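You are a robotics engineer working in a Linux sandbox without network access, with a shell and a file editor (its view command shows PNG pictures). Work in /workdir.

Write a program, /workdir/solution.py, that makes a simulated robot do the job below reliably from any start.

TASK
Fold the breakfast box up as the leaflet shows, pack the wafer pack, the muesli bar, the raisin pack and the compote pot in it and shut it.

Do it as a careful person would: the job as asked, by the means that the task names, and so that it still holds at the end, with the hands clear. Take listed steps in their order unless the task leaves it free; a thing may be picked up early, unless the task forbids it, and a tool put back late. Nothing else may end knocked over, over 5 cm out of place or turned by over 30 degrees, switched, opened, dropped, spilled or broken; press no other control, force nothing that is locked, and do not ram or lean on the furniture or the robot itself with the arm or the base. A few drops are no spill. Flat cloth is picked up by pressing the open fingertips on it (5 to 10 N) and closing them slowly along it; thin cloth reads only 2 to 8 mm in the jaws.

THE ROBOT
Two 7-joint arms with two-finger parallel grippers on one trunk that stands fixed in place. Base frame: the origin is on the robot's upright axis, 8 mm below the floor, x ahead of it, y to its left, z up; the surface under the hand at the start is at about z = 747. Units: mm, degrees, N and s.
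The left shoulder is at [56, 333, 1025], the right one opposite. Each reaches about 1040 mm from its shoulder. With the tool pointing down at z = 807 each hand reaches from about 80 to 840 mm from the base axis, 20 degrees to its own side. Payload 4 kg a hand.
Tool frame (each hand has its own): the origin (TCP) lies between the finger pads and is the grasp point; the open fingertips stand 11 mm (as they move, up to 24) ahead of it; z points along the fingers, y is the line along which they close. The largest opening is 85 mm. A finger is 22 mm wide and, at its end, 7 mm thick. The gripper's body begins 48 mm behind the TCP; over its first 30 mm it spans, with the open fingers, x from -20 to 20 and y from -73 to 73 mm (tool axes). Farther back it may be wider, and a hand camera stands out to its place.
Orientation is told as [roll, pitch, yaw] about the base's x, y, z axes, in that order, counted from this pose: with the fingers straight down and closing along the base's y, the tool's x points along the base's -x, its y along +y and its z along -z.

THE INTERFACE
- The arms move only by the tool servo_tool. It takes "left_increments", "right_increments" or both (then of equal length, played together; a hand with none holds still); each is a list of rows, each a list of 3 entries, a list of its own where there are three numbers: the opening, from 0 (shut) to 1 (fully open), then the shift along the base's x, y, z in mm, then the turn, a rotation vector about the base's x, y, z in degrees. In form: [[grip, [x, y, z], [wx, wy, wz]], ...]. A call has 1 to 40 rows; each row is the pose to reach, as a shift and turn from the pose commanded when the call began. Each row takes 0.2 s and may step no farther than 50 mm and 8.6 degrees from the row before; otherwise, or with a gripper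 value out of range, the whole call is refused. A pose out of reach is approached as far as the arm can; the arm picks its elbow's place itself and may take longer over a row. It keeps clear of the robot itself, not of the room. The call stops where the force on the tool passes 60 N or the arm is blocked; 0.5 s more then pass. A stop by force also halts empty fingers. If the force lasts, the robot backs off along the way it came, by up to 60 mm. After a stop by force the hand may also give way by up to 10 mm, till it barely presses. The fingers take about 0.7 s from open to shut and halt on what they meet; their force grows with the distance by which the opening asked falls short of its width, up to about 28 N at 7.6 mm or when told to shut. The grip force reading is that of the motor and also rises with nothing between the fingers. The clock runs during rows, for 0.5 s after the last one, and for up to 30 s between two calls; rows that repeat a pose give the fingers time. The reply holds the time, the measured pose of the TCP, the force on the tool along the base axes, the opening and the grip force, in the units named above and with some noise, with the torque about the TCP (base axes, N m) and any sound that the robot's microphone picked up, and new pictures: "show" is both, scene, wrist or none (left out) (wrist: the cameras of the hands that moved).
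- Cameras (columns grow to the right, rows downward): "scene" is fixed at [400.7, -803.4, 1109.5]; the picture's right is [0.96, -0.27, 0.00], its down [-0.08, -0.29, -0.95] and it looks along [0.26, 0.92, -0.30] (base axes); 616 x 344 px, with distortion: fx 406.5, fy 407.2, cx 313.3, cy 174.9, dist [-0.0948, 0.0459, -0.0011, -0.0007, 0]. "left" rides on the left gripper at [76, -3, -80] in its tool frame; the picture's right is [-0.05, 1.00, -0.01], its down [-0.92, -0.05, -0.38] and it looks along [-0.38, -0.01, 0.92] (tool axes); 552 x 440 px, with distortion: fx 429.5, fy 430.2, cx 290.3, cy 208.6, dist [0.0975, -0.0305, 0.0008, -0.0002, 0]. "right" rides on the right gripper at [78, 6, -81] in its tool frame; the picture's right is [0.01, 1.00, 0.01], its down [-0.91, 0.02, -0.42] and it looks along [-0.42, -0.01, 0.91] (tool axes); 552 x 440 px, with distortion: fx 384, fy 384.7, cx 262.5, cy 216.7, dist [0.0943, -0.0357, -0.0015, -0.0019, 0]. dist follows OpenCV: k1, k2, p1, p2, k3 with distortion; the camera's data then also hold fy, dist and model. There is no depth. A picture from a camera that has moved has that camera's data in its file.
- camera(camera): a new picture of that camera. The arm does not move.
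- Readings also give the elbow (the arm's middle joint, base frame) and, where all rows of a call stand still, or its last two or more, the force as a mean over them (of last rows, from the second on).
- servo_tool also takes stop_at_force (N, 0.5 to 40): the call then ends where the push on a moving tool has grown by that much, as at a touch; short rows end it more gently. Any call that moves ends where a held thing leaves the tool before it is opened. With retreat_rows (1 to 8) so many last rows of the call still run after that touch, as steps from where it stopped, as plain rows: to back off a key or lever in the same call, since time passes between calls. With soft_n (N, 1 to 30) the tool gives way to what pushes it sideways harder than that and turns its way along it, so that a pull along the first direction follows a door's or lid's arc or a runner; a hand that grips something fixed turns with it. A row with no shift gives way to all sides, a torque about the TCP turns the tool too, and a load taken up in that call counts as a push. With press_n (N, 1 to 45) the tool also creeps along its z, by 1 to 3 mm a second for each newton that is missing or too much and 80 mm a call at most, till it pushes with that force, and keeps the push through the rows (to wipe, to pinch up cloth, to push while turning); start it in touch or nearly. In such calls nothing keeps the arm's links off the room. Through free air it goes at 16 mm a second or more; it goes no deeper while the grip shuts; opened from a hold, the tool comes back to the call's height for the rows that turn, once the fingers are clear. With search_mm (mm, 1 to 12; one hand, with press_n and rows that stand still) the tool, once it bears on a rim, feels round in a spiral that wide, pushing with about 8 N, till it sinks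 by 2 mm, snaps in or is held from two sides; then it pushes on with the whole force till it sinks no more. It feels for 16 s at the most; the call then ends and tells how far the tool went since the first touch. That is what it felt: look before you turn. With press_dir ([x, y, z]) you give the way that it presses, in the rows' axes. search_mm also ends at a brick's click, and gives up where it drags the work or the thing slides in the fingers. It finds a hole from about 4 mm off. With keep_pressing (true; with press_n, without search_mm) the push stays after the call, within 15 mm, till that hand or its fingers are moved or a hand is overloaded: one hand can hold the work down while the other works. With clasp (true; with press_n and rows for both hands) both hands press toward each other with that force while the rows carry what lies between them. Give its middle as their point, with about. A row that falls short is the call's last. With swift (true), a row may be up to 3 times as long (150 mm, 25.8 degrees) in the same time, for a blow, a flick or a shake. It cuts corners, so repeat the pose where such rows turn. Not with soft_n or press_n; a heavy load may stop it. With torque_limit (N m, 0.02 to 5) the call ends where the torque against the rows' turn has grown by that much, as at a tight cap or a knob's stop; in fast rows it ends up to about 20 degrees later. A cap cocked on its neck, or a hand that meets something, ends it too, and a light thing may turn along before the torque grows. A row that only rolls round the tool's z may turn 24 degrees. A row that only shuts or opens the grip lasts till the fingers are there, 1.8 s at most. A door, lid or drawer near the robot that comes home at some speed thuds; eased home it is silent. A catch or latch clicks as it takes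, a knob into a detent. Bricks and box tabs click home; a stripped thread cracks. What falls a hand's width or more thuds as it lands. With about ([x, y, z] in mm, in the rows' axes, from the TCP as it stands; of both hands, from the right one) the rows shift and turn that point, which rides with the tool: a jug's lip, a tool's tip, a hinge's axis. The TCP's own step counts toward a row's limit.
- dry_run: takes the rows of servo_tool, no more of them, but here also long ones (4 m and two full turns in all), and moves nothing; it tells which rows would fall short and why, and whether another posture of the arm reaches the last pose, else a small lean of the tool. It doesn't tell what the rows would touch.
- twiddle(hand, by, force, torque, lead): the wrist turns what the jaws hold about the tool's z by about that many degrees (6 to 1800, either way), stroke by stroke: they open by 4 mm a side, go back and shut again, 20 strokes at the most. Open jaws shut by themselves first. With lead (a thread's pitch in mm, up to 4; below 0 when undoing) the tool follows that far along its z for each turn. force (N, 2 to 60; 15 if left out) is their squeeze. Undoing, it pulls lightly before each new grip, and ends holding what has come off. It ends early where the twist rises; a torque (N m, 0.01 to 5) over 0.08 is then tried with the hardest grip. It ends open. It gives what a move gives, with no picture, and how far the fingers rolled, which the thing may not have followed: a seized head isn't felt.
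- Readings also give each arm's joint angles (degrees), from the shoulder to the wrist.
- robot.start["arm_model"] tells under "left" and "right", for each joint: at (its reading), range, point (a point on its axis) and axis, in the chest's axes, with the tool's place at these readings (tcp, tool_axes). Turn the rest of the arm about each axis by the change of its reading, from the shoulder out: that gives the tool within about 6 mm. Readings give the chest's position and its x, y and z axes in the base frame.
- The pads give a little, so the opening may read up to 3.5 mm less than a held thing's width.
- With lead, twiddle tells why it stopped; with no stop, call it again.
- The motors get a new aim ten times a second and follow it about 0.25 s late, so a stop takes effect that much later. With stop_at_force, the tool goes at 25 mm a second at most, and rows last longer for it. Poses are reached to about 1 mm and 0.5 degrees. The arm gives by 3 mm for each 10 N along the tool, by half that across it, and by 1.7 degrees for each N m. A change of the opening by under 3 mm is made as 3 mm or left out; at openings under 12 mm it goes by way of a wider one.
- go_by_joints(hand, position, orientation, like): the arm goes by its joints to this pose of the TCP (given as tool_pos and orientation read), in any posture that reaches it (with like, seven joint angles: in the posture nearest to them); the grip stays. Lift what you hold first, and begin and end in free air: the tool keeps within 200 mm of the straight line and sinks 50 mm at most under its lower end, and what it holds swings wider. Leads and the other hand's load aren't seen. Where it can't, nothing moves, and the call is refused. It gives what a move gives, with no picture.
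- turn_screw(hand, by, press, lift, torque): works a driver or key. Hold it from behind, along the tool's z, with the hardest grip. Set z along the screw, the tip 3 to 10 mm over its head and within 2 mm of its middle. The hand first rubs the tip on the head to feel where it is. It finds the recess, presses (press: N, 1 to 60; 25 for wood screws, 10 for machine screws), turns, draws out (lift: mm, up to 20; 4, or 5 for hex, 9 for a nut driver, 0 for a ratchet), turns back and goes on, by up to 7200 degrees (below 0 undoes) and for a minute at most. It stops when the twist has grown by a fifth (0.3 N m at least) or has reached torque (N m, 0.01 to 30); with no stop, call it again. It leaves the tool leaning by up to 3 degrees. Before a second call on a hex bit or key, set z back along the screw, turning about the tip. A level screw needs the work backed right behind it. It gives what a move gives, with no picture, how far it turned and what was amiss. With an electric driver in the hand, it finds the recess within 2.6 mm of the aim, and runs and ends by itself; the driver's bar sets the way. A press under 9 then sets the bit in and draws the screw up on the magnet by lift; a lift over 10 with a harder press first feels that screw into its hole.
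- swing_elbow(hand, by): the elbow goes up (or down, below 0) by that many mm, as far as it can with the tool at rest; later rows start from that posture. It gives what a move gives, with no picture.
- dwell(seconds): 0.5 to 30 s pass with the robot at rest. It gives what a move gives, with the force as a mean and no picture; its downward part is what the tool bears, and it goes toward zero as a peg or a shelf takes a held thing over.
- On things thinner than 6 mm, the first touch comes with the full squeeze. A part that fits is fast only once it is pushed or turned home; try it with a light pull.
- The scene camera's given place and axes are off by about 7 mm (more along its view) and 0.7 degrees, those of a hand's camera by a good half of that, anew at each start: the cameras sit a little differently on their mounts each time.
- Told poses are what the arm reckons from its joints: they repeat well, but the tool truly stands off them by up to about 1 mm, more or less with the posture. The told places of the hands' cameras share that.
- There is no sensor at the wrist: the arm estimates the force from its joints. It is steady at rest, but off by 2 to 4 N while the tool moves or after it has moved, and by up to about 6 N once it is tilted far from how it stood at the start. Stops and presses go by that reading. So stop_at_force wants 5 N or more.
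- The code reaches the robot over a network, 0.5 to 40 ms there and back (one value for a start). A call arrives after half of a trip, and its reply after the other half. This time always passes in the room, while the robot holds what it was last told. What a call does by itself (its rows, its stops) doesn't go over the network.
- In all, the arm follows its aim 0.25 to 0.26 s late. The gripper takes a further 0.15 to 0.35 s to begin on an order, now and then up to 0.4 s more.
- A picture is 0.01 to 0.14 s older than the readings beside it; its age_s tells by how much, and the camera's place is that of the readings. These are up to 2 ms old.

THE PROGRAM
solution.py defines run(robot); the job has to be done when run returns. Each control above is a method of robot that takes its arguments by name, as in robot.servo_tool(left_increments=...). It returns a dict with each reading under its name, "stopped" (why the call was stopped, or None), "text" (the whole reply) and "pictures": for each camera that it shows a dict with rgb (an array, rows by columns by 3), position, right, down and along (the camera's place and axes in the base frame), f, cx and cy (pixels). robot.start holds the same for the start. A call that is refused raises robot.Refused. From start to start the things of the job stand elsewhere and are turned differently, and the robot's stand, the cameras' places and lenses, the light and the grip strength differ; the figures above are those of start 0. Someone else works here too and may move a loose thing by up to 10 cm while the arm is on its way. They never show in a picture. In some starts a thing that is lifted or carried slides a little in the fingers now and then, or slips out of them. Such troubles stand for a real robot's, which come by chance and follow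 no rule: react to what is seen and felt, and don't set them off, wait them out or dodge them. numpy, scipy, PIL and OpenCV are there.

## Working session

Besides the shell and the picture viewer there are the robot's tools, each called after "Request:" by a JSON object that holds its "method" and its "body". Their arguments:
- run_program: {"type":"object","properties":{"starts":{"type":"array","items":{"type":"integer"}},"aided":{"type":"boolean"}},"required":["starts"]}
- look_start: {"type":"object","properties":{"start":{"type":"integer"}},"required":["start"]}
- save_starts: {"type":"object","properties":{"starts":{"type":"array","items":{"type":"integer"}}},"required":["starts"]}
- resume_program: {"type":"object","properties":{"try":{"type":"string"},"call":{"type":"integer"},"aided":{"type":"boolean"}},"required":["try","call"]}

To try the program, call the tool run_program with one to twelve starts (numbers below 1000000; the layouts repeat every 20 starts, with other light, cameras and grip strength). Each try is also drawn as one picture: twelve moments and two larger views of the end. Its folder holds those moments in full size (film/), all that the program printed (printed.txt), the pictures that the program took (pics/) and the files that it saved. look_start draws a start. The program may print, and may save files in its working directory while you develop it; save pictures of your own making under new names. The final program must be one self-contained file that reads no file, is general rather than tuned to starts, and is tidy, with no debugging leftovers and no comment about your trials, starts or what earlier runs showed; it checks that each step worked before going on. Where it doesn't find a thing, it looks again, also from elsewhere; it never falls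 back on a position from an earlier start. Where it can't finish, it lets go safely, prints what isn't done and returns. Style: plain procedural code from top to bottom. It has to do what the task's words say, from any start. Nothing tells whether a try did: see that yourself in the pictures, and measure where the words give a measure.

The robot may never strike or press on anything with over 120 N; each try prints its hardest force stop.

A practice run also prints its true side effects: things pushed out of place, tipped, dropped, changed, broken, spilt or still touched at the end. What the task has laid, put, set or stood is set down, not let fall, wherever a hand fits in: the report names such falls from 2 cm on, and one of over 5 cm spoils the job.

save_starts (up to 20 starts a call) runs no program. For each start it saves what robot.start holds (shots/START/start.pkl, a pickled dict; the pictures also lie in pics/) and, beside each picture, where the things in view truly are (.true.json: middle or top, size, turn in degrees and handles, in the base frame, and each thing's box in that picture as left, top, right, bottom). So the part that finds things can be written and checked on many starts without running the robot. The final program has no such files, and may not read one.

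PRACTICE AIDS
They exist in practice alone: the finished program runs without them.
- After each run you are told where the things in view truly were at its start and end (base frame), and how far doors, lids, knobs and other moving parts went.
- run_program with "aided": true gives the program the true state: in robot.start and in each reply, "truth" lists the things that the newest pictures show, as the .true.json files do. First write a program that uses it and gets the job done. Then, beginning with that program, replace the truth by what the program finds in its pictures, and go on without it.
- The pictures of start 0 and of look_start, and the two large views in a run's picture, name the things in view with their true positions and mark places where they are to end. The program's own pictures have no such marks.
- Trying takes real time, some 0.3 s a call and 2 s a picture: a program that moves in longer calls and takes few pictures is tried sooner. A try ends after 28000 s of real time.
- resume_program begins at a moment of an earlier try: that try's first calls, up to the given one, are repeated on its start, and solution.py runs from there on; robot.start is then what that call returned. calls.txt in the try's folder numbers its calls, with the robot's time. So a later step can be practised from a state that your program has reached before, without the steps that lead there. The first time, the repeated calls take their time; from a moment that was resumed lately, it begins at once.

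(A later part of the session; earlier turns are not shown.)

```bash
cd /workdir && ls && ls dev && wc -l dev/core.py dev/see.py dev/j1.py dev/j2.py dev/shim.py && cat M G F && cat dev/core.py
```

```text
B
F
G
L
M
dev
pics
runs
shots
solution.py
start0
tmp
core.py
e1.py
e2.py
e3.py
e4.py
e5.py
ed.py
fitk.py
harness.py
j1.py
j2.py
lab.py
lab2.py
off.py
s1.py
see.py
sh.py
shim.py
x1.py
xp.py
  209 dev/core.py
  374 dev/see.py
  380 dev/j1.py
  330 dev/j2.py
   87 dev/shim.py
 1380 total
#!/usr/bin/env python3
# M [-r run stage] [-u stage] [-w fn,fn] [-x] [--final]
import glob,base64,pickle,argparse,zlib
a=argparse.ArgumentParser(); a.add_argument('-r',nargs=2); a.add_argument('-u'); a.add_argument('-e'); a.add_argument('-w',default=''); a.add_argument('-x',action='store_true'); a.add_argument('--final',action='store_true'); a=a.parse_args()
src='\n\n\n'.join(open(f'/workdir/dev/{f}.py').read().strip('\n') for f in ['core','see','j1','j2']+([] if a.final else ['shim'])+([a.e] if a.e else []))+'\n'
res=None
if a.r:
    d=glob.glob(f'/workdir/runs/{a.r[0]}')[0]; b=open(f'{d}/state_{a.r[1]}.pkl','rb').read()
    res=(a.r[1],base64.b64encode(b).decode()); print('try',d.split('/')[-1],'call',pickle.loads(zlib.decompress(b))['calls'])
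if not a.final: src+=f'RESUME={res!r}\nUNTIL={a.u!r}\nWATCH={[w for w in a.w.split(",") if w]!r}\nEXTRA={a.x}\n'
compile(src,'solution.py','exec'); open('/workdir/solution.py','w').write(src)
#!/bin/bash
# G pattern [run] : grep logs of the last (or given) run
r=${2:-$(ls /workdir/runs | sort -n | tail -1 | cut -d_ -f1)}
for d in $(ls -d /workdir/runs/${r} /workdir/runs/${r}_* 2>/dev/null| sort -V); do echo "# $(basename $d)"; grep -E "$1" $d/log.txt | cut -c1-${WD:-170}; done
#!/usr/bin/env python3
import re,sys
s='\n\n\n'.join(open(f'/workdir/dev/{f}.py').read() for f in ['core','see','j1','j2'])
for n in sys.argv[1:]: print(re.search(r'^def '+n+r'\(.*?(?=\n\n\n|\n?\Z)',s,re.S|re.M).group(0)+'\n')
import re

import numpy as np
import cv2
from scipy.spatial.transform import Rotation as Rot, Slerp

HANDS = ("left", "right")
DOWN = np.diag([-1.0, 1.0, -1.0])
JOINT_GIVE = 1e-6 * np.array([0.9, 0.85, 1.6, 1.35, 2.7, 2.5, 2.5])  # rad for each N mm
WRIST = 309.0  # from the wrist's centre to the TCP
U, V, W = np.eye(3)

# The blank in the box frame: panel -> (parent, the way out from its crease, the crease's place that way, outline).
PANELS = {
    "base": (None, U, 0, [(-96.5, -86.6), (96.5, -86.6), (96.5, 86.6), (-96.5, 86.6)]),
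    "front wall": ("base", V, 86.6, [(-96.5, 86.6), (96.5, 86.6), (96.5, 139.6), (-96.5, 139.6)]),
    "wall top": ("front wall", V, 139.6, [(-92.5, 139.6), (92.5, 139.6), (92.5, 146.4), (-92.5, 146.4)]),
    "inner wall": ("wall top", V, 146.4, [(-92.5, 146.4), (92.5, 146.4), (90.7, 196.9), (-90.7, 196.9)]),
    "back wall": ("base", -V, 86.6, [(-96.5, -86.6), (96.5, -86.6), (96.5, -139.6), (-96.5, -139.6)]),
    "lid": ("back wall", -V, 139.6, [(-92.1, -139.6), (92.1, -139.6), (92.1, -302.6), (-92.1, -302.6)]),
    "flap": ("lid", -V, 302.6, [(-88, -302.6), (88, -302.6), (75.7, -347.4), (-75.7, -347.4)]),
}
SIDES = {1: "far", -1: "near"}
ENDS = {1: "front", -1: "back"}
for s_, side_ in SIDES.items():
    PANELS[side_ + " side"] = ("base", s_ * U, 96.5, [(s_ * u_, v_) for u_, v_ in ((96.5, -83.2), (149.5, -83.2), (149.5, 83.2), (96.5, 83.2))])
    PANELS[side_ + " tab"] = ("inner wall", V, 196.9, [(s_ * u_, v_) for u_, v_ in ((35, 196.9), (70, 196.9), (69, 199.9), (36, 199.9))])
    PANELS[side_ + " wing"] = ("lid", s_ * U, 92.1, [(s_ * u_, v_) for u_, v_ in (
        (92.1, -145), (105, -150), (117, -160), (128, -176), (137.5, -195), (137.5, -278), (92.1, -296))])
    for t_, end_ in ENDS.items():
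        PANELS[f"{side_} {end_} ear"] = (side_ + " side", t_ * V, 83.2, [(s_ * u_, t_ * v_) for u_, v_ in (
            (99, 83.2), (99, 143.1), (137.7, 143.1), (147.7, 123), (147.7, 83.2))])

# Food: name -> (usual length, width, height; hue of its colour against the table's tint, in degrees).
FOOD = {
    "wafer pack": ((101, 45.3, 22.5), 180),
    "muesli bar": ((105.5, 32.2, 18), 42),
    "compote pot": ((52.5, 52.5, 24), -33),
    "raisin pack": ((62, 42.1, 20.5), -69),
}
POT = "compote pot"
FLOOR = 3.0  # the card's thickness
MAP_CORNER, MAP_HALF, MAP_CELL = np.array([100.0, -760.0]), np.array([520.0, 760.0]), 2.0
S = {}


def unit(v):
    v = np.asarray(v, float)
    return v / np.linalg.norm(v)


def rot(axis, degrees):
    return Rot.from_rotvec(unit(axis) * np.radians(degrees)).as_matrix()


def told_pose(reply, hand):
    axes = Rot.from_euler("xyz", reply[hand + "_orientation"], degrees=True).as_matrix() @ DOWN
    return np.array(reply[hand + "_tool_pos"], float), axes


def begin(robot):
    S.update(robot=robot, start=robot.start, last=robot.start, cmd={}, fix={}, grey={}, brown={}, angles={}, locked=[], food={},
             held=None, table=742.0)
    for h in HANDS:
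        S["cmd"][h] = (*told_pose(robot.start, h), min(85.0, robot.start[h + "_opening"]))


def resync(hand):
    S["cmd"][hand] = (*told_pose(S["last"], hand), S["cmd"][hand][2])


def between(a, b, t):
    turn = Rot.from_matrix(b[1] @ a[1].T).as_rotvec()
    return a[0] + (b[0] - a[0]) * t, Rot.from_rotvec(turn * t).as_matrix() @ a[1], a[2] + (b[2] - a[2]) * t


def move(paths, step=30.0, turn=7.0, hold=0, carrying=False, **options):
    """paths: hand -> list of (tcp, axes, opening mm); lists of equal length are played together."""
    paths = {h: (p if isinstance(p, list) else [p]) for h, p in paths.items()}
    rows = {h: [] for h in paths}
    at = {h: S["cmd"][h] for h in paths}
    for k in range(max(len(p) for p in paths.values())):
        to = {h: p[min(k, len(p) - 1)] for h, p in paths.items()}
        n = 1
        for h in paths:
            angle = np.degrees(Rot.from_matrix(to[h][1] @ at[h][1].T).magnitude())
            n = max(n, int(np.ceil(np.linalg.norm(to[h][0] - at[h][0]) / step - 1e-6)), int(np.ceil(angle / turn - 1e-6)))
        for h in paths:
            rows[h] += [between(at[h], to[h], (i + 1) / n) for i in range(n)]
        at = to
    for h in paths:
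        rows[h] += [rows[h][-1]] * hold
    while any(rows.values()):
        call, before = {}, dict(S["cmd"])
        for h in rows:
            p0, r0, _ = before[h]
            call[h + "_increments"] = [
                [float(np.clip(g / 85.0, 0, 1)), (p - p0).tolist(), np.degrees(Rot.from_matrix(r @ r0.T).as_rotvec()).tolist()]
                for p, r, g in rows[h][:40]]
        reply = S["last"] = S["robot"].servo_tool(**call, **options)
        if not reply["stopped"]:
            S["cmd"].update({h: rows[h][:40][-1] for h in rows})
            for h in rows:
                if h + " hand out of reach" in reply["text"]:
                    resync(h)
            rows = {h: rows[h][40:] for h in rows}
            continue
        row = re.search(r"row (\d+)", reply["stopped"])
        done = int(row.group(1)) - 1 if row else 0
        S["cmd"].update({h: rows[h][min(done, len(rows[h]) - 1)] for h in rows})
        for h in HANDS:
            resync(h)
        if "left the tool" not in reply["stopped"] or carrying:
            break
        left = len(rows[next(iter(rows))]) - done
        rows = {h: [rows[h][done]] + rows[h][done:] if h in rows else [before[h]] * (left + 1) for h in HANDS}
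    return reply


def jump(hand, pose, like=None):
    angles = Rot.from_matrix(pose[1] @ DOWN).as_euler("xyz", degrees=True)
    extra = {} if like is None else {"like": [float(a) for a in like]}
    S["last"] = S["robot"].go_by_joints(hand=hand, position=[float(x) for x in pose[0]], orientation=angles.tolist(), **extra)
    S["cmd"][hand] = (np.array(pose[0], float), pose[1], S["cmd"][hand][2])
    return S["last"]


def tool_axes(z, x):
    z = unit(z)
    x = unit(np.asarray(x, float) - z * np.dot(x, z))
    return np.column_stack([x, np.cross(z, x), z])


def tip_reach(opening):
    """How far the fingertips stand ahead of the TCP."""
    return 11.0 - 44.0 + np.sqrt(57.5 ** 2 - (37.0 - (85.0 - opening) / 2) ** 2)


def project(pic, points):
    axes = np.array([pic["right"], pic["down"], pic["along"]], float)
    c = (np.asarray(points, float) - np.asarray(pic["position"], float)) @ axes.T
    depth = np.maximum(c[..., 2], 1e-3)
    x, y = c[..., 0] / depth, c[..., 1] / depth
    k1, k2, p1, p2, k3 = pic.get("dist", np.zeros(5))
    r2 = np.minimum(x * x + y * y, 1.3)
    radial = 1 + r2 * (k1 + r2 * (k2 + r2 * k3))
    u = x * radial + 2 * p1 * x * y + p2 * (r2 + 2 * x * x)
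    v = y * radial + p1 * (r2 + 2 * y * y) + 2 * p2 * x * y
    return np.stack([pic["f"] * u + pic["cx"], pic.get("fy", pic["f"]) * v + pic["cy"]], -1)


def arm_frames(hand, joints):
    """TCP, tool axes, joint points and joint axes (base frame) at these joint angles."""
    start = S["start"]
    model = start["arm_model"][hand]
    chest = np.array(start["chest axes"], float).T
    turn, shift = chest, np.array(start["chest position"], float)
    points, axes = [], []
    for at, point, axis, q in zip(model["at"], np.array(model["point"]), np.array(model["axis"]), joints):
        points.append(turn @ point + shift)
        axes.append(turn @ axis)
        step = rot(axis, q - at)
        shift = shift + turn @ (point - step @ point)
        turn = turn @ step
    return turn @ np.array(model["tcp"]) + shift, turn @ np.array(model["tool_axes"]).T, np.array(points), np.array(axes)


def jacobian(tcp, points, axes):
    return np.vstack([np.cross(axes, tcp - points).T, axes.T])


def solve_arm(hand, pose, seed):
    """Joint angles near seed that reach the pose with some play in every joint, or None."""
    limits = np.array(S["start"]["arm_model"][hand]["range"], float) + [4, -4]
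    limits[3, 0] = 14
    q = np.clip(np.array(seed, float), *limits.T)
    weight = np.array([1, 1, 1, 300, 300, 300.0])
    for _ in range(60):
        tcp, axes, points, joint_axes = arm_frames(hand, q)
        error = np.r_[pose[0] - tcp, Rot.from_matrix(pose[1] @ axes.T).as_rotvec()] * weight
        if np.linalg.norm(error) < 0.5:
            return q
        jac = jacobian(tcp, points, joint_axes) * weight[:, None]
        step = np.degrees(jac.T @ np.linalg.solve(jac @ jac.T + 200 * np.eye(6), error))
        q = np.clip(q + step * min(1, 20 / np.abs(step).max()), *limits.T)
    return None


def easy_posture(hand, pose):
    """An elbow-up posture that reaches the pose, with the wrist's last joint far from its ends."""
    side = 1 if hand == "left" else -1
    shoulder = np.array(S["start"]["arm_model"][hand]["point"][1])
    wrist = pose[0] - WRIST * pose[1][:, 2] - shoulder
    heading = np.degrees(np.arctan2(wrist[1], wrist[0]))
    seed = np.array([-side * (heading + 12 * side), 35, 22 * side, 75, -12 * side, 72, 0.0])
    axes = arm_frames(hand, seed)[1]
    seed[6] = np.degrees(np.arctan2(pose[1][:, 0] @ axes[:, 1], pose[1][:, 0] @ axes[:, 0])) * side
    return solve_arm(hand, pose, seed)


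def pushing(hand, pose, force):
    """The pose to command so that the yielding arm stands at pose while its fingertips push with force."""
    joints = S["last"][hand + "_joint angles"]
    solved = solve_arm(hand, pose, joints)
    tcp, _, points, axes = arm_frames(hand, joints if solved is None else solved)
    jac, along = jacobian(tcp, points, axes), pose[1][:, 2]
    load = np.r_[force, np.cross(along * tip_reach(pose[2]), force)]
    give = jac @ (JOINT_GIVE * (jac.T @ load)) + np.r_[0.31 * along * (along @ force), 9e-6 * load[3:]]
    return pose[0] + give[:3], Rot.from_rotvec(give[3:]).as_matrix() @ pose[1], pose[2]
```

```bash
cd /workdir && cat dev/see.py
```

```text
# ---------------------------------------------------------------- pictures

def robot_balls(own):
    """Balls (centre, radius) that cover both arms as they stand; of the hand own, just the fingers."""
    balls = []
    for hand in HANDS:
        tcp, axes = told_pose(S["last"], hand)
        opening = min(85.0, S["last"][hand + "_opening"])
        local = [(0, s * (opening / 2 + out), tip_reach(opening) - back, r) for s in (-1, 1)
                 for out, back, r in ((5, 5, 15), (6, 16, 15), (7, 28, 15), (16, 48, 26), (18, 70, 28))]
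        if hand != own:
            local += [(0, 0, -z, 52) for z in range(80, 320, 33)] + [(78, y, -95, 36) for y in (-30, 0, 30)] + [(-45, 0, -95, 36)]
            wrist, elbow = tcp - WRIST * axes[:, 2], np.array(S["last"][hand + "_elbow"], float)
            balls += [(*(wrist + (elbow - wrist) * t), 62) for t in np.linspace(0, 1, 9)]
        balls += [(*(tcp + axes @ b[:3]), b[3]) for b in local]
    return np.array(balls)


def corrected(pic, fix):
    """The picture with its camera shifted (mm) and turned (mrad) in the camera's own axes."""
    position, axes = pic["told"]
    right, down, along = cv2.Rodrigues(np.asarray(fix[3:], float) / 1000)[0] @ axes
    return {**pic, "position": position + fix[:3] @ axes, "right": right, "down": down, "along": along}


def prepared(pic, camera):
    axes = np.array([pic["right"], pic["down"], pic["along"]], float)
    pic = {**pic, "camera": camera, "told": (np.array(pic["position"], float), axes)}
    rgb = cv2.GaussianBlur(pic["rgb"].astype(np.float32), (0, 0), 0.7) + 12
    r, g, b = np.log(rgb).transpose(2, 0, 1)
    pic["tint"], pic["light"] = np.dstack([r - b, g - (r + b) / 2]), np.log(rgb.mean(2))
    rows, cols = r.shape
    grid = np.dstack(np.meshgrid(np.arange(1.5, cols, 4), np.arange(1.5, rows, 4)))
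    balls = robot_balls(camera)
    to_ball = balls[:, :3] - pic["told"][0]
    far = np.linalg.norm(to_ball, axis=1)
    hit = rays(pic, grid.reshape(-1, 2)) @ to_ball.T > np.sqrt(np.maximum(far ** 2 - balls[:, 3] ** 2, 1))
    pic["open"] = cv2.resize((~hit.any(1)).reshape(grid.shape[:2]).astype(np.float32), (cols, rows))
    pic["open"][[0, 1, -2, -1]] = pic["open"][:, [0, 1, -2, -1]] = 0
    return corrected(pic, S["fix"].get(camera, np.zeros(6)))


def take(camera):
    return prepared(S["robot"].camera(camera=camera)["pictures"][camera], camera)


def rays(pic, pixels):
    matrix = np.array([[pic["f"], 0, pic["cx"]], [0, pic.get("fy", pic["f"]), pic["cy"]], [0, 0, 1]], float)
    flat = cv2.undistortPoints(np.asarray(pixels, float)[:, None], matrix, np.array(pic.get("dist", np.zeros(5)), float))[:, 0]
    out = np.c_[flat, np.ones(len(flat))] @ np.array([pic["right"], pic["down"], pic["along"]], float)
    return out / np.linalg.norm(out, axis=1, keepdims=True)


def sample(image, pixels):
    pixels = np.asarray(pixels, np.float32)
    if pixels.ndim == 2:
        return sample(image, pixels[None])[0]
    return cv2.remap(image, pixels[..., 0], pixels[..., 1], cv2.INTER_LINEAR, borderValue=0)


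def level_grid(middle, half, cell, z):
    xs, ys = (middle[k] + np.arange(-half[k], half[k] + cell / 2, cell) for k in (0, 1))
    return np.dstack([*np.meshgrid(xs, ys, indexing="ij"), np.full((len(xs), len(ys)), z)])


def learn_table_tint(pics):
    """The commonest tint on the work top, for each camera: all colours are told against it."""
    grid = level_grid((600, 0), (220, 560), 5, S["table"])
    for camera in {p["camera"] for p in pics}:
        tints = []
        for pic in (p for p in pics if p["camera"] == camera):
            pixels = project(pic, grid)
            tints.append(sample(cv2.blur(pic["tint"], (3, 3)), pixels)[(sample(pic["open"], pixels) > 0.99) & (sample(pic["light"], pixels) > 4.2)])
        tints = np.vstack(tints)
        tints = tints[tints[:, 0] < np.percentile(tints[:, 0], 15) + 0.15]
        S["grey"][camera] = np.median(tints, 0)


def tint(pic):
    return pic["tint"] - S["grey"][pic["camera"]].astype(np.float32)


def learn_card_tint(pics):
    for camera in HANDS:
        warm = []
        for pic in (corrected(p, S["fix"][camera]) for p in pics if p["camera"] == camera):
            card = draw_solids(pic["light"].shape, [project(pic, world(c)) for c in folded({}).values()])
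            warm.append(tint(pic)[..., 0][card * pic["open"] > 0.9])
        S["brown"][camera] = np.median(np.concatenate(warm))


def card_map(pic):
    """About 1 on brown card and 0 on the table."""
    warm, green = tint(pic).transpose(2, 0, 1)
    return np.clip(np.minimum(warm / S["brown"].get(pic["camera"], 0.34), 1.15) - 6 * np.maximum(np.abs(green - 0.15 * warm) - 0.12, 0), 0, None).astype(np.float32)


# ---------------------------------------------------------------- the box

def set_box(x, y, yaw):
    """The box frame: u away from the robot, v toward the front wall, w up from the table."""
    v = np.array([-np.sin(np.radians(yaw)), np.cos(np.radians(yaw)), 0])
    S["box"] = np.array([x, y, yaw], float)
    S["origin"], S["axes"] = np.array([x, y, S["table"]]), np.column_stack([np.cross(v, W) * np.sign(v[1] or 1), v, W])
    S["front"], S["back"] = HANDS if v[1] >= 0 else HANDS[::-1]


def world(points):
    return S["origin"] + np.asarray(points, float) @ S["axes"].T


def in_box(points):
    return (np.asarray(points, float) - S["origin"]) @ S["axes"]


def folded(angles):
    """For each panel its corners in the box frame: first those of the outer face, then those of the inner."""
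    frames, corners = {None: (np.eye(3), np.zeros(3))}, {}
    for name, (parent, out, at, outline) in PANELS.items():
        turn, shift = frames[parent]
        if angles.get(name):
            step, pivot = rot(np.cross(out, W), angles[name]), out * at + 1.5 * W
            turn, shift = turn @ step, shift + turn @ (pivot - step @ pivot)
        frames[name] = turn, shift
        corners[name] = np.array([(*p, w) for w in (0, 3) for p in outline]) @ turn.T + shift
    return corners


def draw_solids(shape, solids):
    mask = np.zeros(shape, np.float32)
    for pixels in solids:
        cv2.fillConvexPoly(mask, cv2.convexHull(np.round(np.clip(pixels, -2000, 2000) * 16).astype(np.int32)), 1, shift=4)
    return mask


def along_edges(pic, starts, ends, spacing):
    """Points along these edges, with their pixels and the edges' normals in the picture."""
    points, ways = [], []
    for a, b in zip(starts, ends):
        n = int(np.linalg.norm(b - a) / spacing)
        points.append(a + np.outer((np.arange(n) + 0.5) / max(n, 1), b - a))
        ways.append(np.tile(unit(b - a), (n, 1)))
    points = np.vstack(points)
    pixels = project(pic, points)
    way = project(pic, points + np.vstack(ways)) - pixels
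    return points, pixels, way[:, ::-1] * [1, -1] / (np.linalg.norm(way, axis=1, keepdims=True) + 1e-9)


def outline_matches(pic, skip, search):
    """Points of the box's outline (box frame), each with the pixel nearby where the card really ends, and the normal."""
    solids = {name: world(c) for name, c in folded(S["angles"]).items()}
    flat = {name: project(pic, c) for name, c in solids.items()}
    mask = draw_solids(pic["light"].shape, flat.values())
    rings = [solids[n][cv2.convexHull(flat[n].astype(np.float32), returnPoints=False)[:, 0]] for n in solids if n not in skip]
    points, pixels, normals = along_edges(pic, np.vstack(rings), np.vstack([np.roll(r, -1, 0) for r in rings]), 5)
    steps = np.arange(-search - 3, search + 3.1, 0.5)
    lines = pixels[:, None] + steps[:, None] * normals[:, None]
    beyond = pixels[:, None] + np.array([3, 5, 8])[:, None] * normals[:, None]
    seen = (sample(mask, beyond).max(1) < 0.5) & (sample(pic["open"], lines).min(1) > 0.9)
    mean = cv2.blur(sample(card_map(pic), lines), (5, 1))
    inner, outer = mean[:, 3:-9], mean[:, 9:-3]
    drop = inner - outer
    k = np.clip((drop * (1 - 0.3 * (steps[6:-6] / search) ** 2)).argmax(1), 1, drop.shape[1] - 2)
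    i = np.arange(len(k))
    a, b, c = drop[i, k - 1], drop[i, k], drop[i, k + 1]
    offset = steps[k + 6] + 0.5 * np.clip((c - a) / (2 * np.maximum(2 * b - a - c, 1e-3)), -1, 1)
    good = seen & (b > 0.3) & (outer[i, k] < 0.5)
    return in_box(points[good]), (pixels + offset[:, None] * normals)[good], normals[good], seen.sum()


def fit_box(pics, skip=(), cameras=(), searches=(14, 6, 3), height=False):
    """Fits the box's place to its outline; also the mounts of these cameras and the table's height if asked.
    Gives the share of the outline that was found where it should be, or 0 if too little of it is in view."""
    for search in searches:
        matches = [outline_matches(corrected(p, S["fix"].get(p["camera"], np.zeros(6))), skip, search) for p in pics]
        if sum(len(m[0]) for m in matches) < 25:
            return 0.0
        first = np.r_[S["box"], S["table"], *[S["fix"].get(c, np.zeros(6)) for c in cameras]]

        def misses(x):
            S["table"] = x[3] if height else first[3]
            set_box(*x[:3])
            S["fix"].update(zip(cameras, x[4:].reshape(-1, 6).copy()))
            off = [((project(corrected(p, S["fix"].get(p["camera"], np.zeros(6))), world(m[0])) - m[1]) * m[2]).sum(1)
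                   for p, m in zip(pics, matches)]
            return np.concatenate(off)

        x, stiff = first.copy(), np.r_[0.1, 0.1, 0.3, 0.1, [0.6, 0.6, 0.6, 0.3, 0.3, 0.3] * len(cameras)]
        for _ in range(4):
            slopes = np.column_stack([misses(x + 0.01 * e) for e in np.eye(len(x))])
            off = misses(x)
            weight = 1 / np.sqrt(1 + (off / (search / 5)) ** 2)
            slopes = (slopes - off[:, None]) / 0.01 * weight[:, None]
            pull = stiff * (x - np.r_[first[:4], np.zeros(len(x) - 4)])
            x = x - np.linalg.lstsq(np.vstack([slopes, np.diag(stiff)]), np.r_[off * weight, pull], rcond=None)[0]
        off = misses(x)
    firm = np.linalg.svd(slopes[:, :3] / [1, 1, 2.5], compute_uv=False)[-1] > 1.2
    return firm * (np.abs(off) < 1.5).sum() / sum(m[3] for m in matches)


def search_box(pics, yaws):
    """Puts the box where its shadow, as each camera would cast it on the table, covers the card best."""
    cell, (x0, y0, _) = 5, S["box"]
    grid = level_grid((x0, y0), (650, 750), cell, S["table"])
    maps = []
    for pic in pics:
        pixels = project(pic, grid)
        maps.append(sample((2 * np.clip(2 * card_map(pic) - 0.5, 0, 1) - 1) * pic["open"], pixels))
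    best, solids = (-np.inf, None), folded(S["angles"]).values()
    for yaw in yaws:
        set_box(x0, y0, yaw)
        score = 0
        for pic, seen in zip(pics, maps) if any(S["angles"].values()) else [(pics[0], np.clip(sum(maps), -1, 1))]:
            eye = pic["position"] - S["origin"]
            cast = [eye + (c @ S["axes"].T - eye) * eye[2] / np.maximum(eye[2] - c[:, 2:], 20) for c in solids]
            mask = draw_solids((161, 161), [c[:, 1::-1] / cell + 80 for c in cast])
            pattern = 2.5 * mask - 1.5 * cv2.dilate(mask, np.ones((9, 9))) - 0.6 * cv2.erode(mask, np.ones((13, 13)))
            score = score + cv2.matchTemplate(seen, pattern, cv2.TM_CCORR)
        i, j = np.unravel_index(score.argmax(), score.shape)
        best = max(best, (score[i, j], (*grid[i + 80, j + 80, :2], yaw)))
    set_box(*best[1])


# ---------------------------------------------------------------- the table

def slopes_of(pic):
    """Slopes of the three colours along the picture's columns and rows, as shares of the brightness thereabouts."""
    if "slopes" not in pic:
        rgb = cv2.GaussianBlur(pic["rgb"].astype(np.float32), (0, 0), 0.8)
        level = cv2.GaussianBlur(rgb.mean(2), (0, 0), 8)[..., None] + 20
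        pic["slopes"] = [cv2.Sobel(rgb, cv2.CV_32F, *d, scale=1 / 8) / level for d in ((1, 0), (0, 1))]
    return pic["slopes"]


def contrast(pic, pixels, normals):
    across, down = slopes_of(pic)
    return np.linalg.norm(sample(across, pixels) * normals[..., :1] + sample(down, pixels) * normals[..., 1:], axis=-1) / 1.7


def to_map(points):
    return ((np.asarray(points, float)[..., :2] - MAP_CORNER) / MAP_CELL)[..., ::-1]


def disc(radius):
    n = 2 * int(round(radius / MAP_CELL)) + 1
    return cv2.getStructuringElement(cv2.MORPH_ELLIPSE, (n, n))


def plain(pic):
    """Pixels that show nothing but smooth table."""
    smooth = np.hypot(*[cv2.GaussianBlur(s.mean(2), (0, 0), 0.7) for s in slopes_of(pic)]) < 0.022
    return smooth & (np.linalg.norm(cv2.blur(tint(pic), (5, 5)), axis=2) < 0.1)


def bare_beside(pics, grid, known):
    """The cells of bare table that join up with the known ones."""
    top = np.zeros_like(known)
    for pic in pics:
        bare = sample(plain(pic) * pic["open"], project(pic, grid)) > 0.9
        labels = cv2.connectedComponents(cv2.erode(bare.astype(np.uint8), disc(10)))[1]
        beside = np.bincount(labels[known > 0], minlength=labels.max() + 1) > 30
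        top |= cv2.dilate((beside[labels] & (labels > 0)).astype(np.uint8), disc(14))
    return top


def map_table(pics):
    """Maps the work top round the flat blank (top), all beyond its near edge (inside), and its other borders (fence)."""
    grid = level_grid(MAP_CORNER + MAP_HALF, MAP_HALF, MAP_CELL, S["table"])
    blank = draw_solids(grid.shape[:2], [to_map(world(c)) for c in folded({}).values()]).astype(np.uint8)
    top = bare_beside(pics, grid, cv2.dilate(blank, disc(26)))
    point, normal = near_edge(top)
    depth = (grid - point) @ normal
    seamless = [{**{k: v for k, v in p.items() if k != "slopes"}, "rgb": cv2.medianBlur(p["rgb"], 15)} for p in pics]
    top |= bare_beside(seamless, grid, cv2.erode(top, disc(20))) * (np.abs(grid[..., 1]) > 400)
    top = cv2.morphologyEx(np.pad(top | cv2.dilate(blank, disc(10)), 40), cv2.MORPH_CLOSE, disc(60))[40:-40, 40:-40]
    S["inside"], S["top"] = depth > 0, (top > 0) & (depth > 0)
    border = grid[(top > cv2.erode(top, disc(2))) & (depth > 60)][::8]
    S["fence"] = np.vstack([border + w * W for w in range(20, 260, 40)])


def near_edge(top):
    """The table's near edge as a point and the normal into the table."""
    columns = np.flatnonzero(top.any(0))
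    rim = MAP_CORNER + MAP_CELL * np.c_[top.argmax(0)[columns], columns]
    best = (-np.inf,)
    for angle in np.radians(np.arange(-30, 30, 0.5)):
        depth = rim @ [np.cos(angle), np.sin(angle)]
        for at in np.percentile(depth, [5, 15, 30, 45]):
            best = max(best, ((np.abs(depth - at) < 5).sum() - (depth < at - 15).sum(), at, angle))
    normal = np.array([np.cos(best[2]), np.sin(best[2]), 0])
    return best[1] * normal, normal


# ---------------------------------------------------------------- the food

def food_corners(name, place, floor=0.0):
    """place: x, y, the heading of its length in degrees, length, width, height."""
    x, y, yaw, length, width, height = place
    if name == POT:
        ring = [(np.cos(a) * width / 2, np.sin(a) * width / 2) for a in np.arange(20) * np.pi / 10]
    else:
        ring = [(a * length / 2, b * width / 2) for a, b in ((1, 1), (-1, 1), (-1, -1), (1, -1))]
    return np.array([(*p, w) for w in (0, height) for p in ring]) @ rot(W, yaw).T + [x, y, S["table"] + floor]


def colour_map(pic, name):
    warm, green = tint(pic).transpose(2, 0, 1)
    off = np.abs((np.degrees(np.arctan2(green, warm)) - FOOD[name][1] + 180) % 360 - 180)
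    strength = np.clip((np.hypot(warm, green) - 0.1) / 0.2, 0, 1) * np.clip((24 - off) / 8, 0, 1)
    return (strength * (pic["light"] > 3.6) * pic["open"]).astype(np.float32)


def colour_spots(pics, name):
    """Up to three places on the table where the pictures show this food's colour."""
    grid = level_grid(MAP_CORNER + MAP_HALF, MAP_HALF, 4, S["table"] + FOOD[name][0][2])
    seen = [cv2.GaussianBlur(sample(colour_map(p, name), project(p, grid)), (0, 0), 3.5) for p in pics]
    on_top = sample(cv2.dilate(S["top"].astype(np.float32), np.ones((41, 41))), to_map(grid))
    score = (np.max(seen, 0) + 0.2 * np.sum(seen, 0)) * (0.25 + 0.75 * on_top)
    spots = []
    while len(spots) < 3 and score.max() > 0.05:
        spots.append(grid[np.unravel_index(score.argmax(), score.shape)])
        score[np.linalg.norm(grid - spots[-1], axis=2) < 80] = 0
    return spots


def food_marks(name, scale):
    """Points along the rim of the food's top and of its white label, with their normals; and points on its coloured part."""
    length, width, _ = np.array(FOOD[name][0]) * scale
    if name == POT:
        normals = np.exp(2j * np.pi * np.arange(200) / 200)
        return np.r_[0.5 * normals, 0.39 * normals] * width, np.r_[normals, normals], 0.445 * width * normals
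    along, across = np.arange(-length / 2, length / 2, 0.5), 1j * np.arange(-width / 2, width / 2, 0.25)
    points = np.concatenate([along + 1j * k * width for k in (-0.5, -0.1, 0.5)] + [across + k * length for k in (-0.5, 0.5)])
    return points, np.where(np.arange(len(points)) < 3 * len(along), 1j, 1), np.r_[along, along + 0.42j * width]


def edge_field(pic, grid, cell):
    """The direction of the edges on this grid, as complex numbers of twice the angle and a size below 1."""
    pixels = project(pic, grid)
    rgb = sample(cv2.GaussianBlur(pic["rgb"].astype(np.float32), (0, 0), 0.5 * cell), pixels)
    level = cv2.GaussianBlur(rgb.mean(2), (0, 0), 6 / cell)[..., None] + 20
    slope = (cv2.Sobel(rgb, cv2.CV_32F, 0, 1) + 1j * cv2.Sobel(rgb, cv2.CV_32F, 1, 0)) / (8 * cell * level)
    return (slope ** 2).mean(2) / ((np.abs(slope) ** 2).mean(2) + 0.04 ** 2)


def fit_food(pics, name, spot, reach=34, floor=0.0):
    """The food's likeliest place within reach of spot, and how well its edges and colour fit there (0 to about 1)."""
    size = np.array(FOOD[name][0])
    best = (0.0, spot[0], spot[1], 0.0, 1.0)
    for cell, reach, yaws, scales in ((2.0, reach, range(0, 360, 4), (-0.045, 0, 0.045)), (0.8, 4, range(-3, 4), np.arange(-3, 4) * 0.015)):
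        n = int((np.hypot(*size[:2]) * 0.55 + 2) / cell)
        grid = level_grid(best[1:3], [cell * (n + int(reach / cell))] * 2, cell, S["table"] + floor + size[2])
        seen, count = 0, np.zeros(grid.shape[:2])
        for pic in pics:
            shown = sample(cv2.erode(pic["open"], np.ones((5, 5))), project(pic, grid))
            if shown.mean() > 0.2:
                edges = edge_field(pic, grid, cell)
                seen = seen + np.dstack([edges.real, edges.imag, sample(colour_map(pic, name), project(pic, grid))]) * shown[..., None]
                count += shown
        if not count.any():
            return None, 0.0
        seen, tried = (seen / np.maximum(count, 1)[..., None]).astype(np.float32), []
        for scale in best[4] + np.array(scales):
            points, normals, coloured = food_marks(name, scale)
            for yaw in best[3] + np.array([0] if name == POT else yaws):
                turn, pattern = np.exp(1j * np.radians(yaw)), np.zeros((2 * n + 1, 2 * n + 1, 3), np.float32)
                twice = (normals * turn) ** 2
                for at, value in ((points * turn, np.c_[twice.real, twice.imag, 0 * twice.real]), (coloured * turn, np.array([0, 0, 0.3]))):
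                    np.add.at(pattern, (np.round(at.real / cell).astype(int) + n, np.round(at.imag / cell).astype(int) + n), value / len(at))
                score = cv2.matchTemplate(seen, pattern, cv2.TM_CCORR)
                i, j = np.unravel_index(score.argmax(), score.shape)
                tried.append((score[i, j], *grid[i + n, j + n, :2], yaw, scale))
        best = max(tried)
    return np.array([*best[1:4], *size[:2] * best[4], size[2]]), best[0]
```

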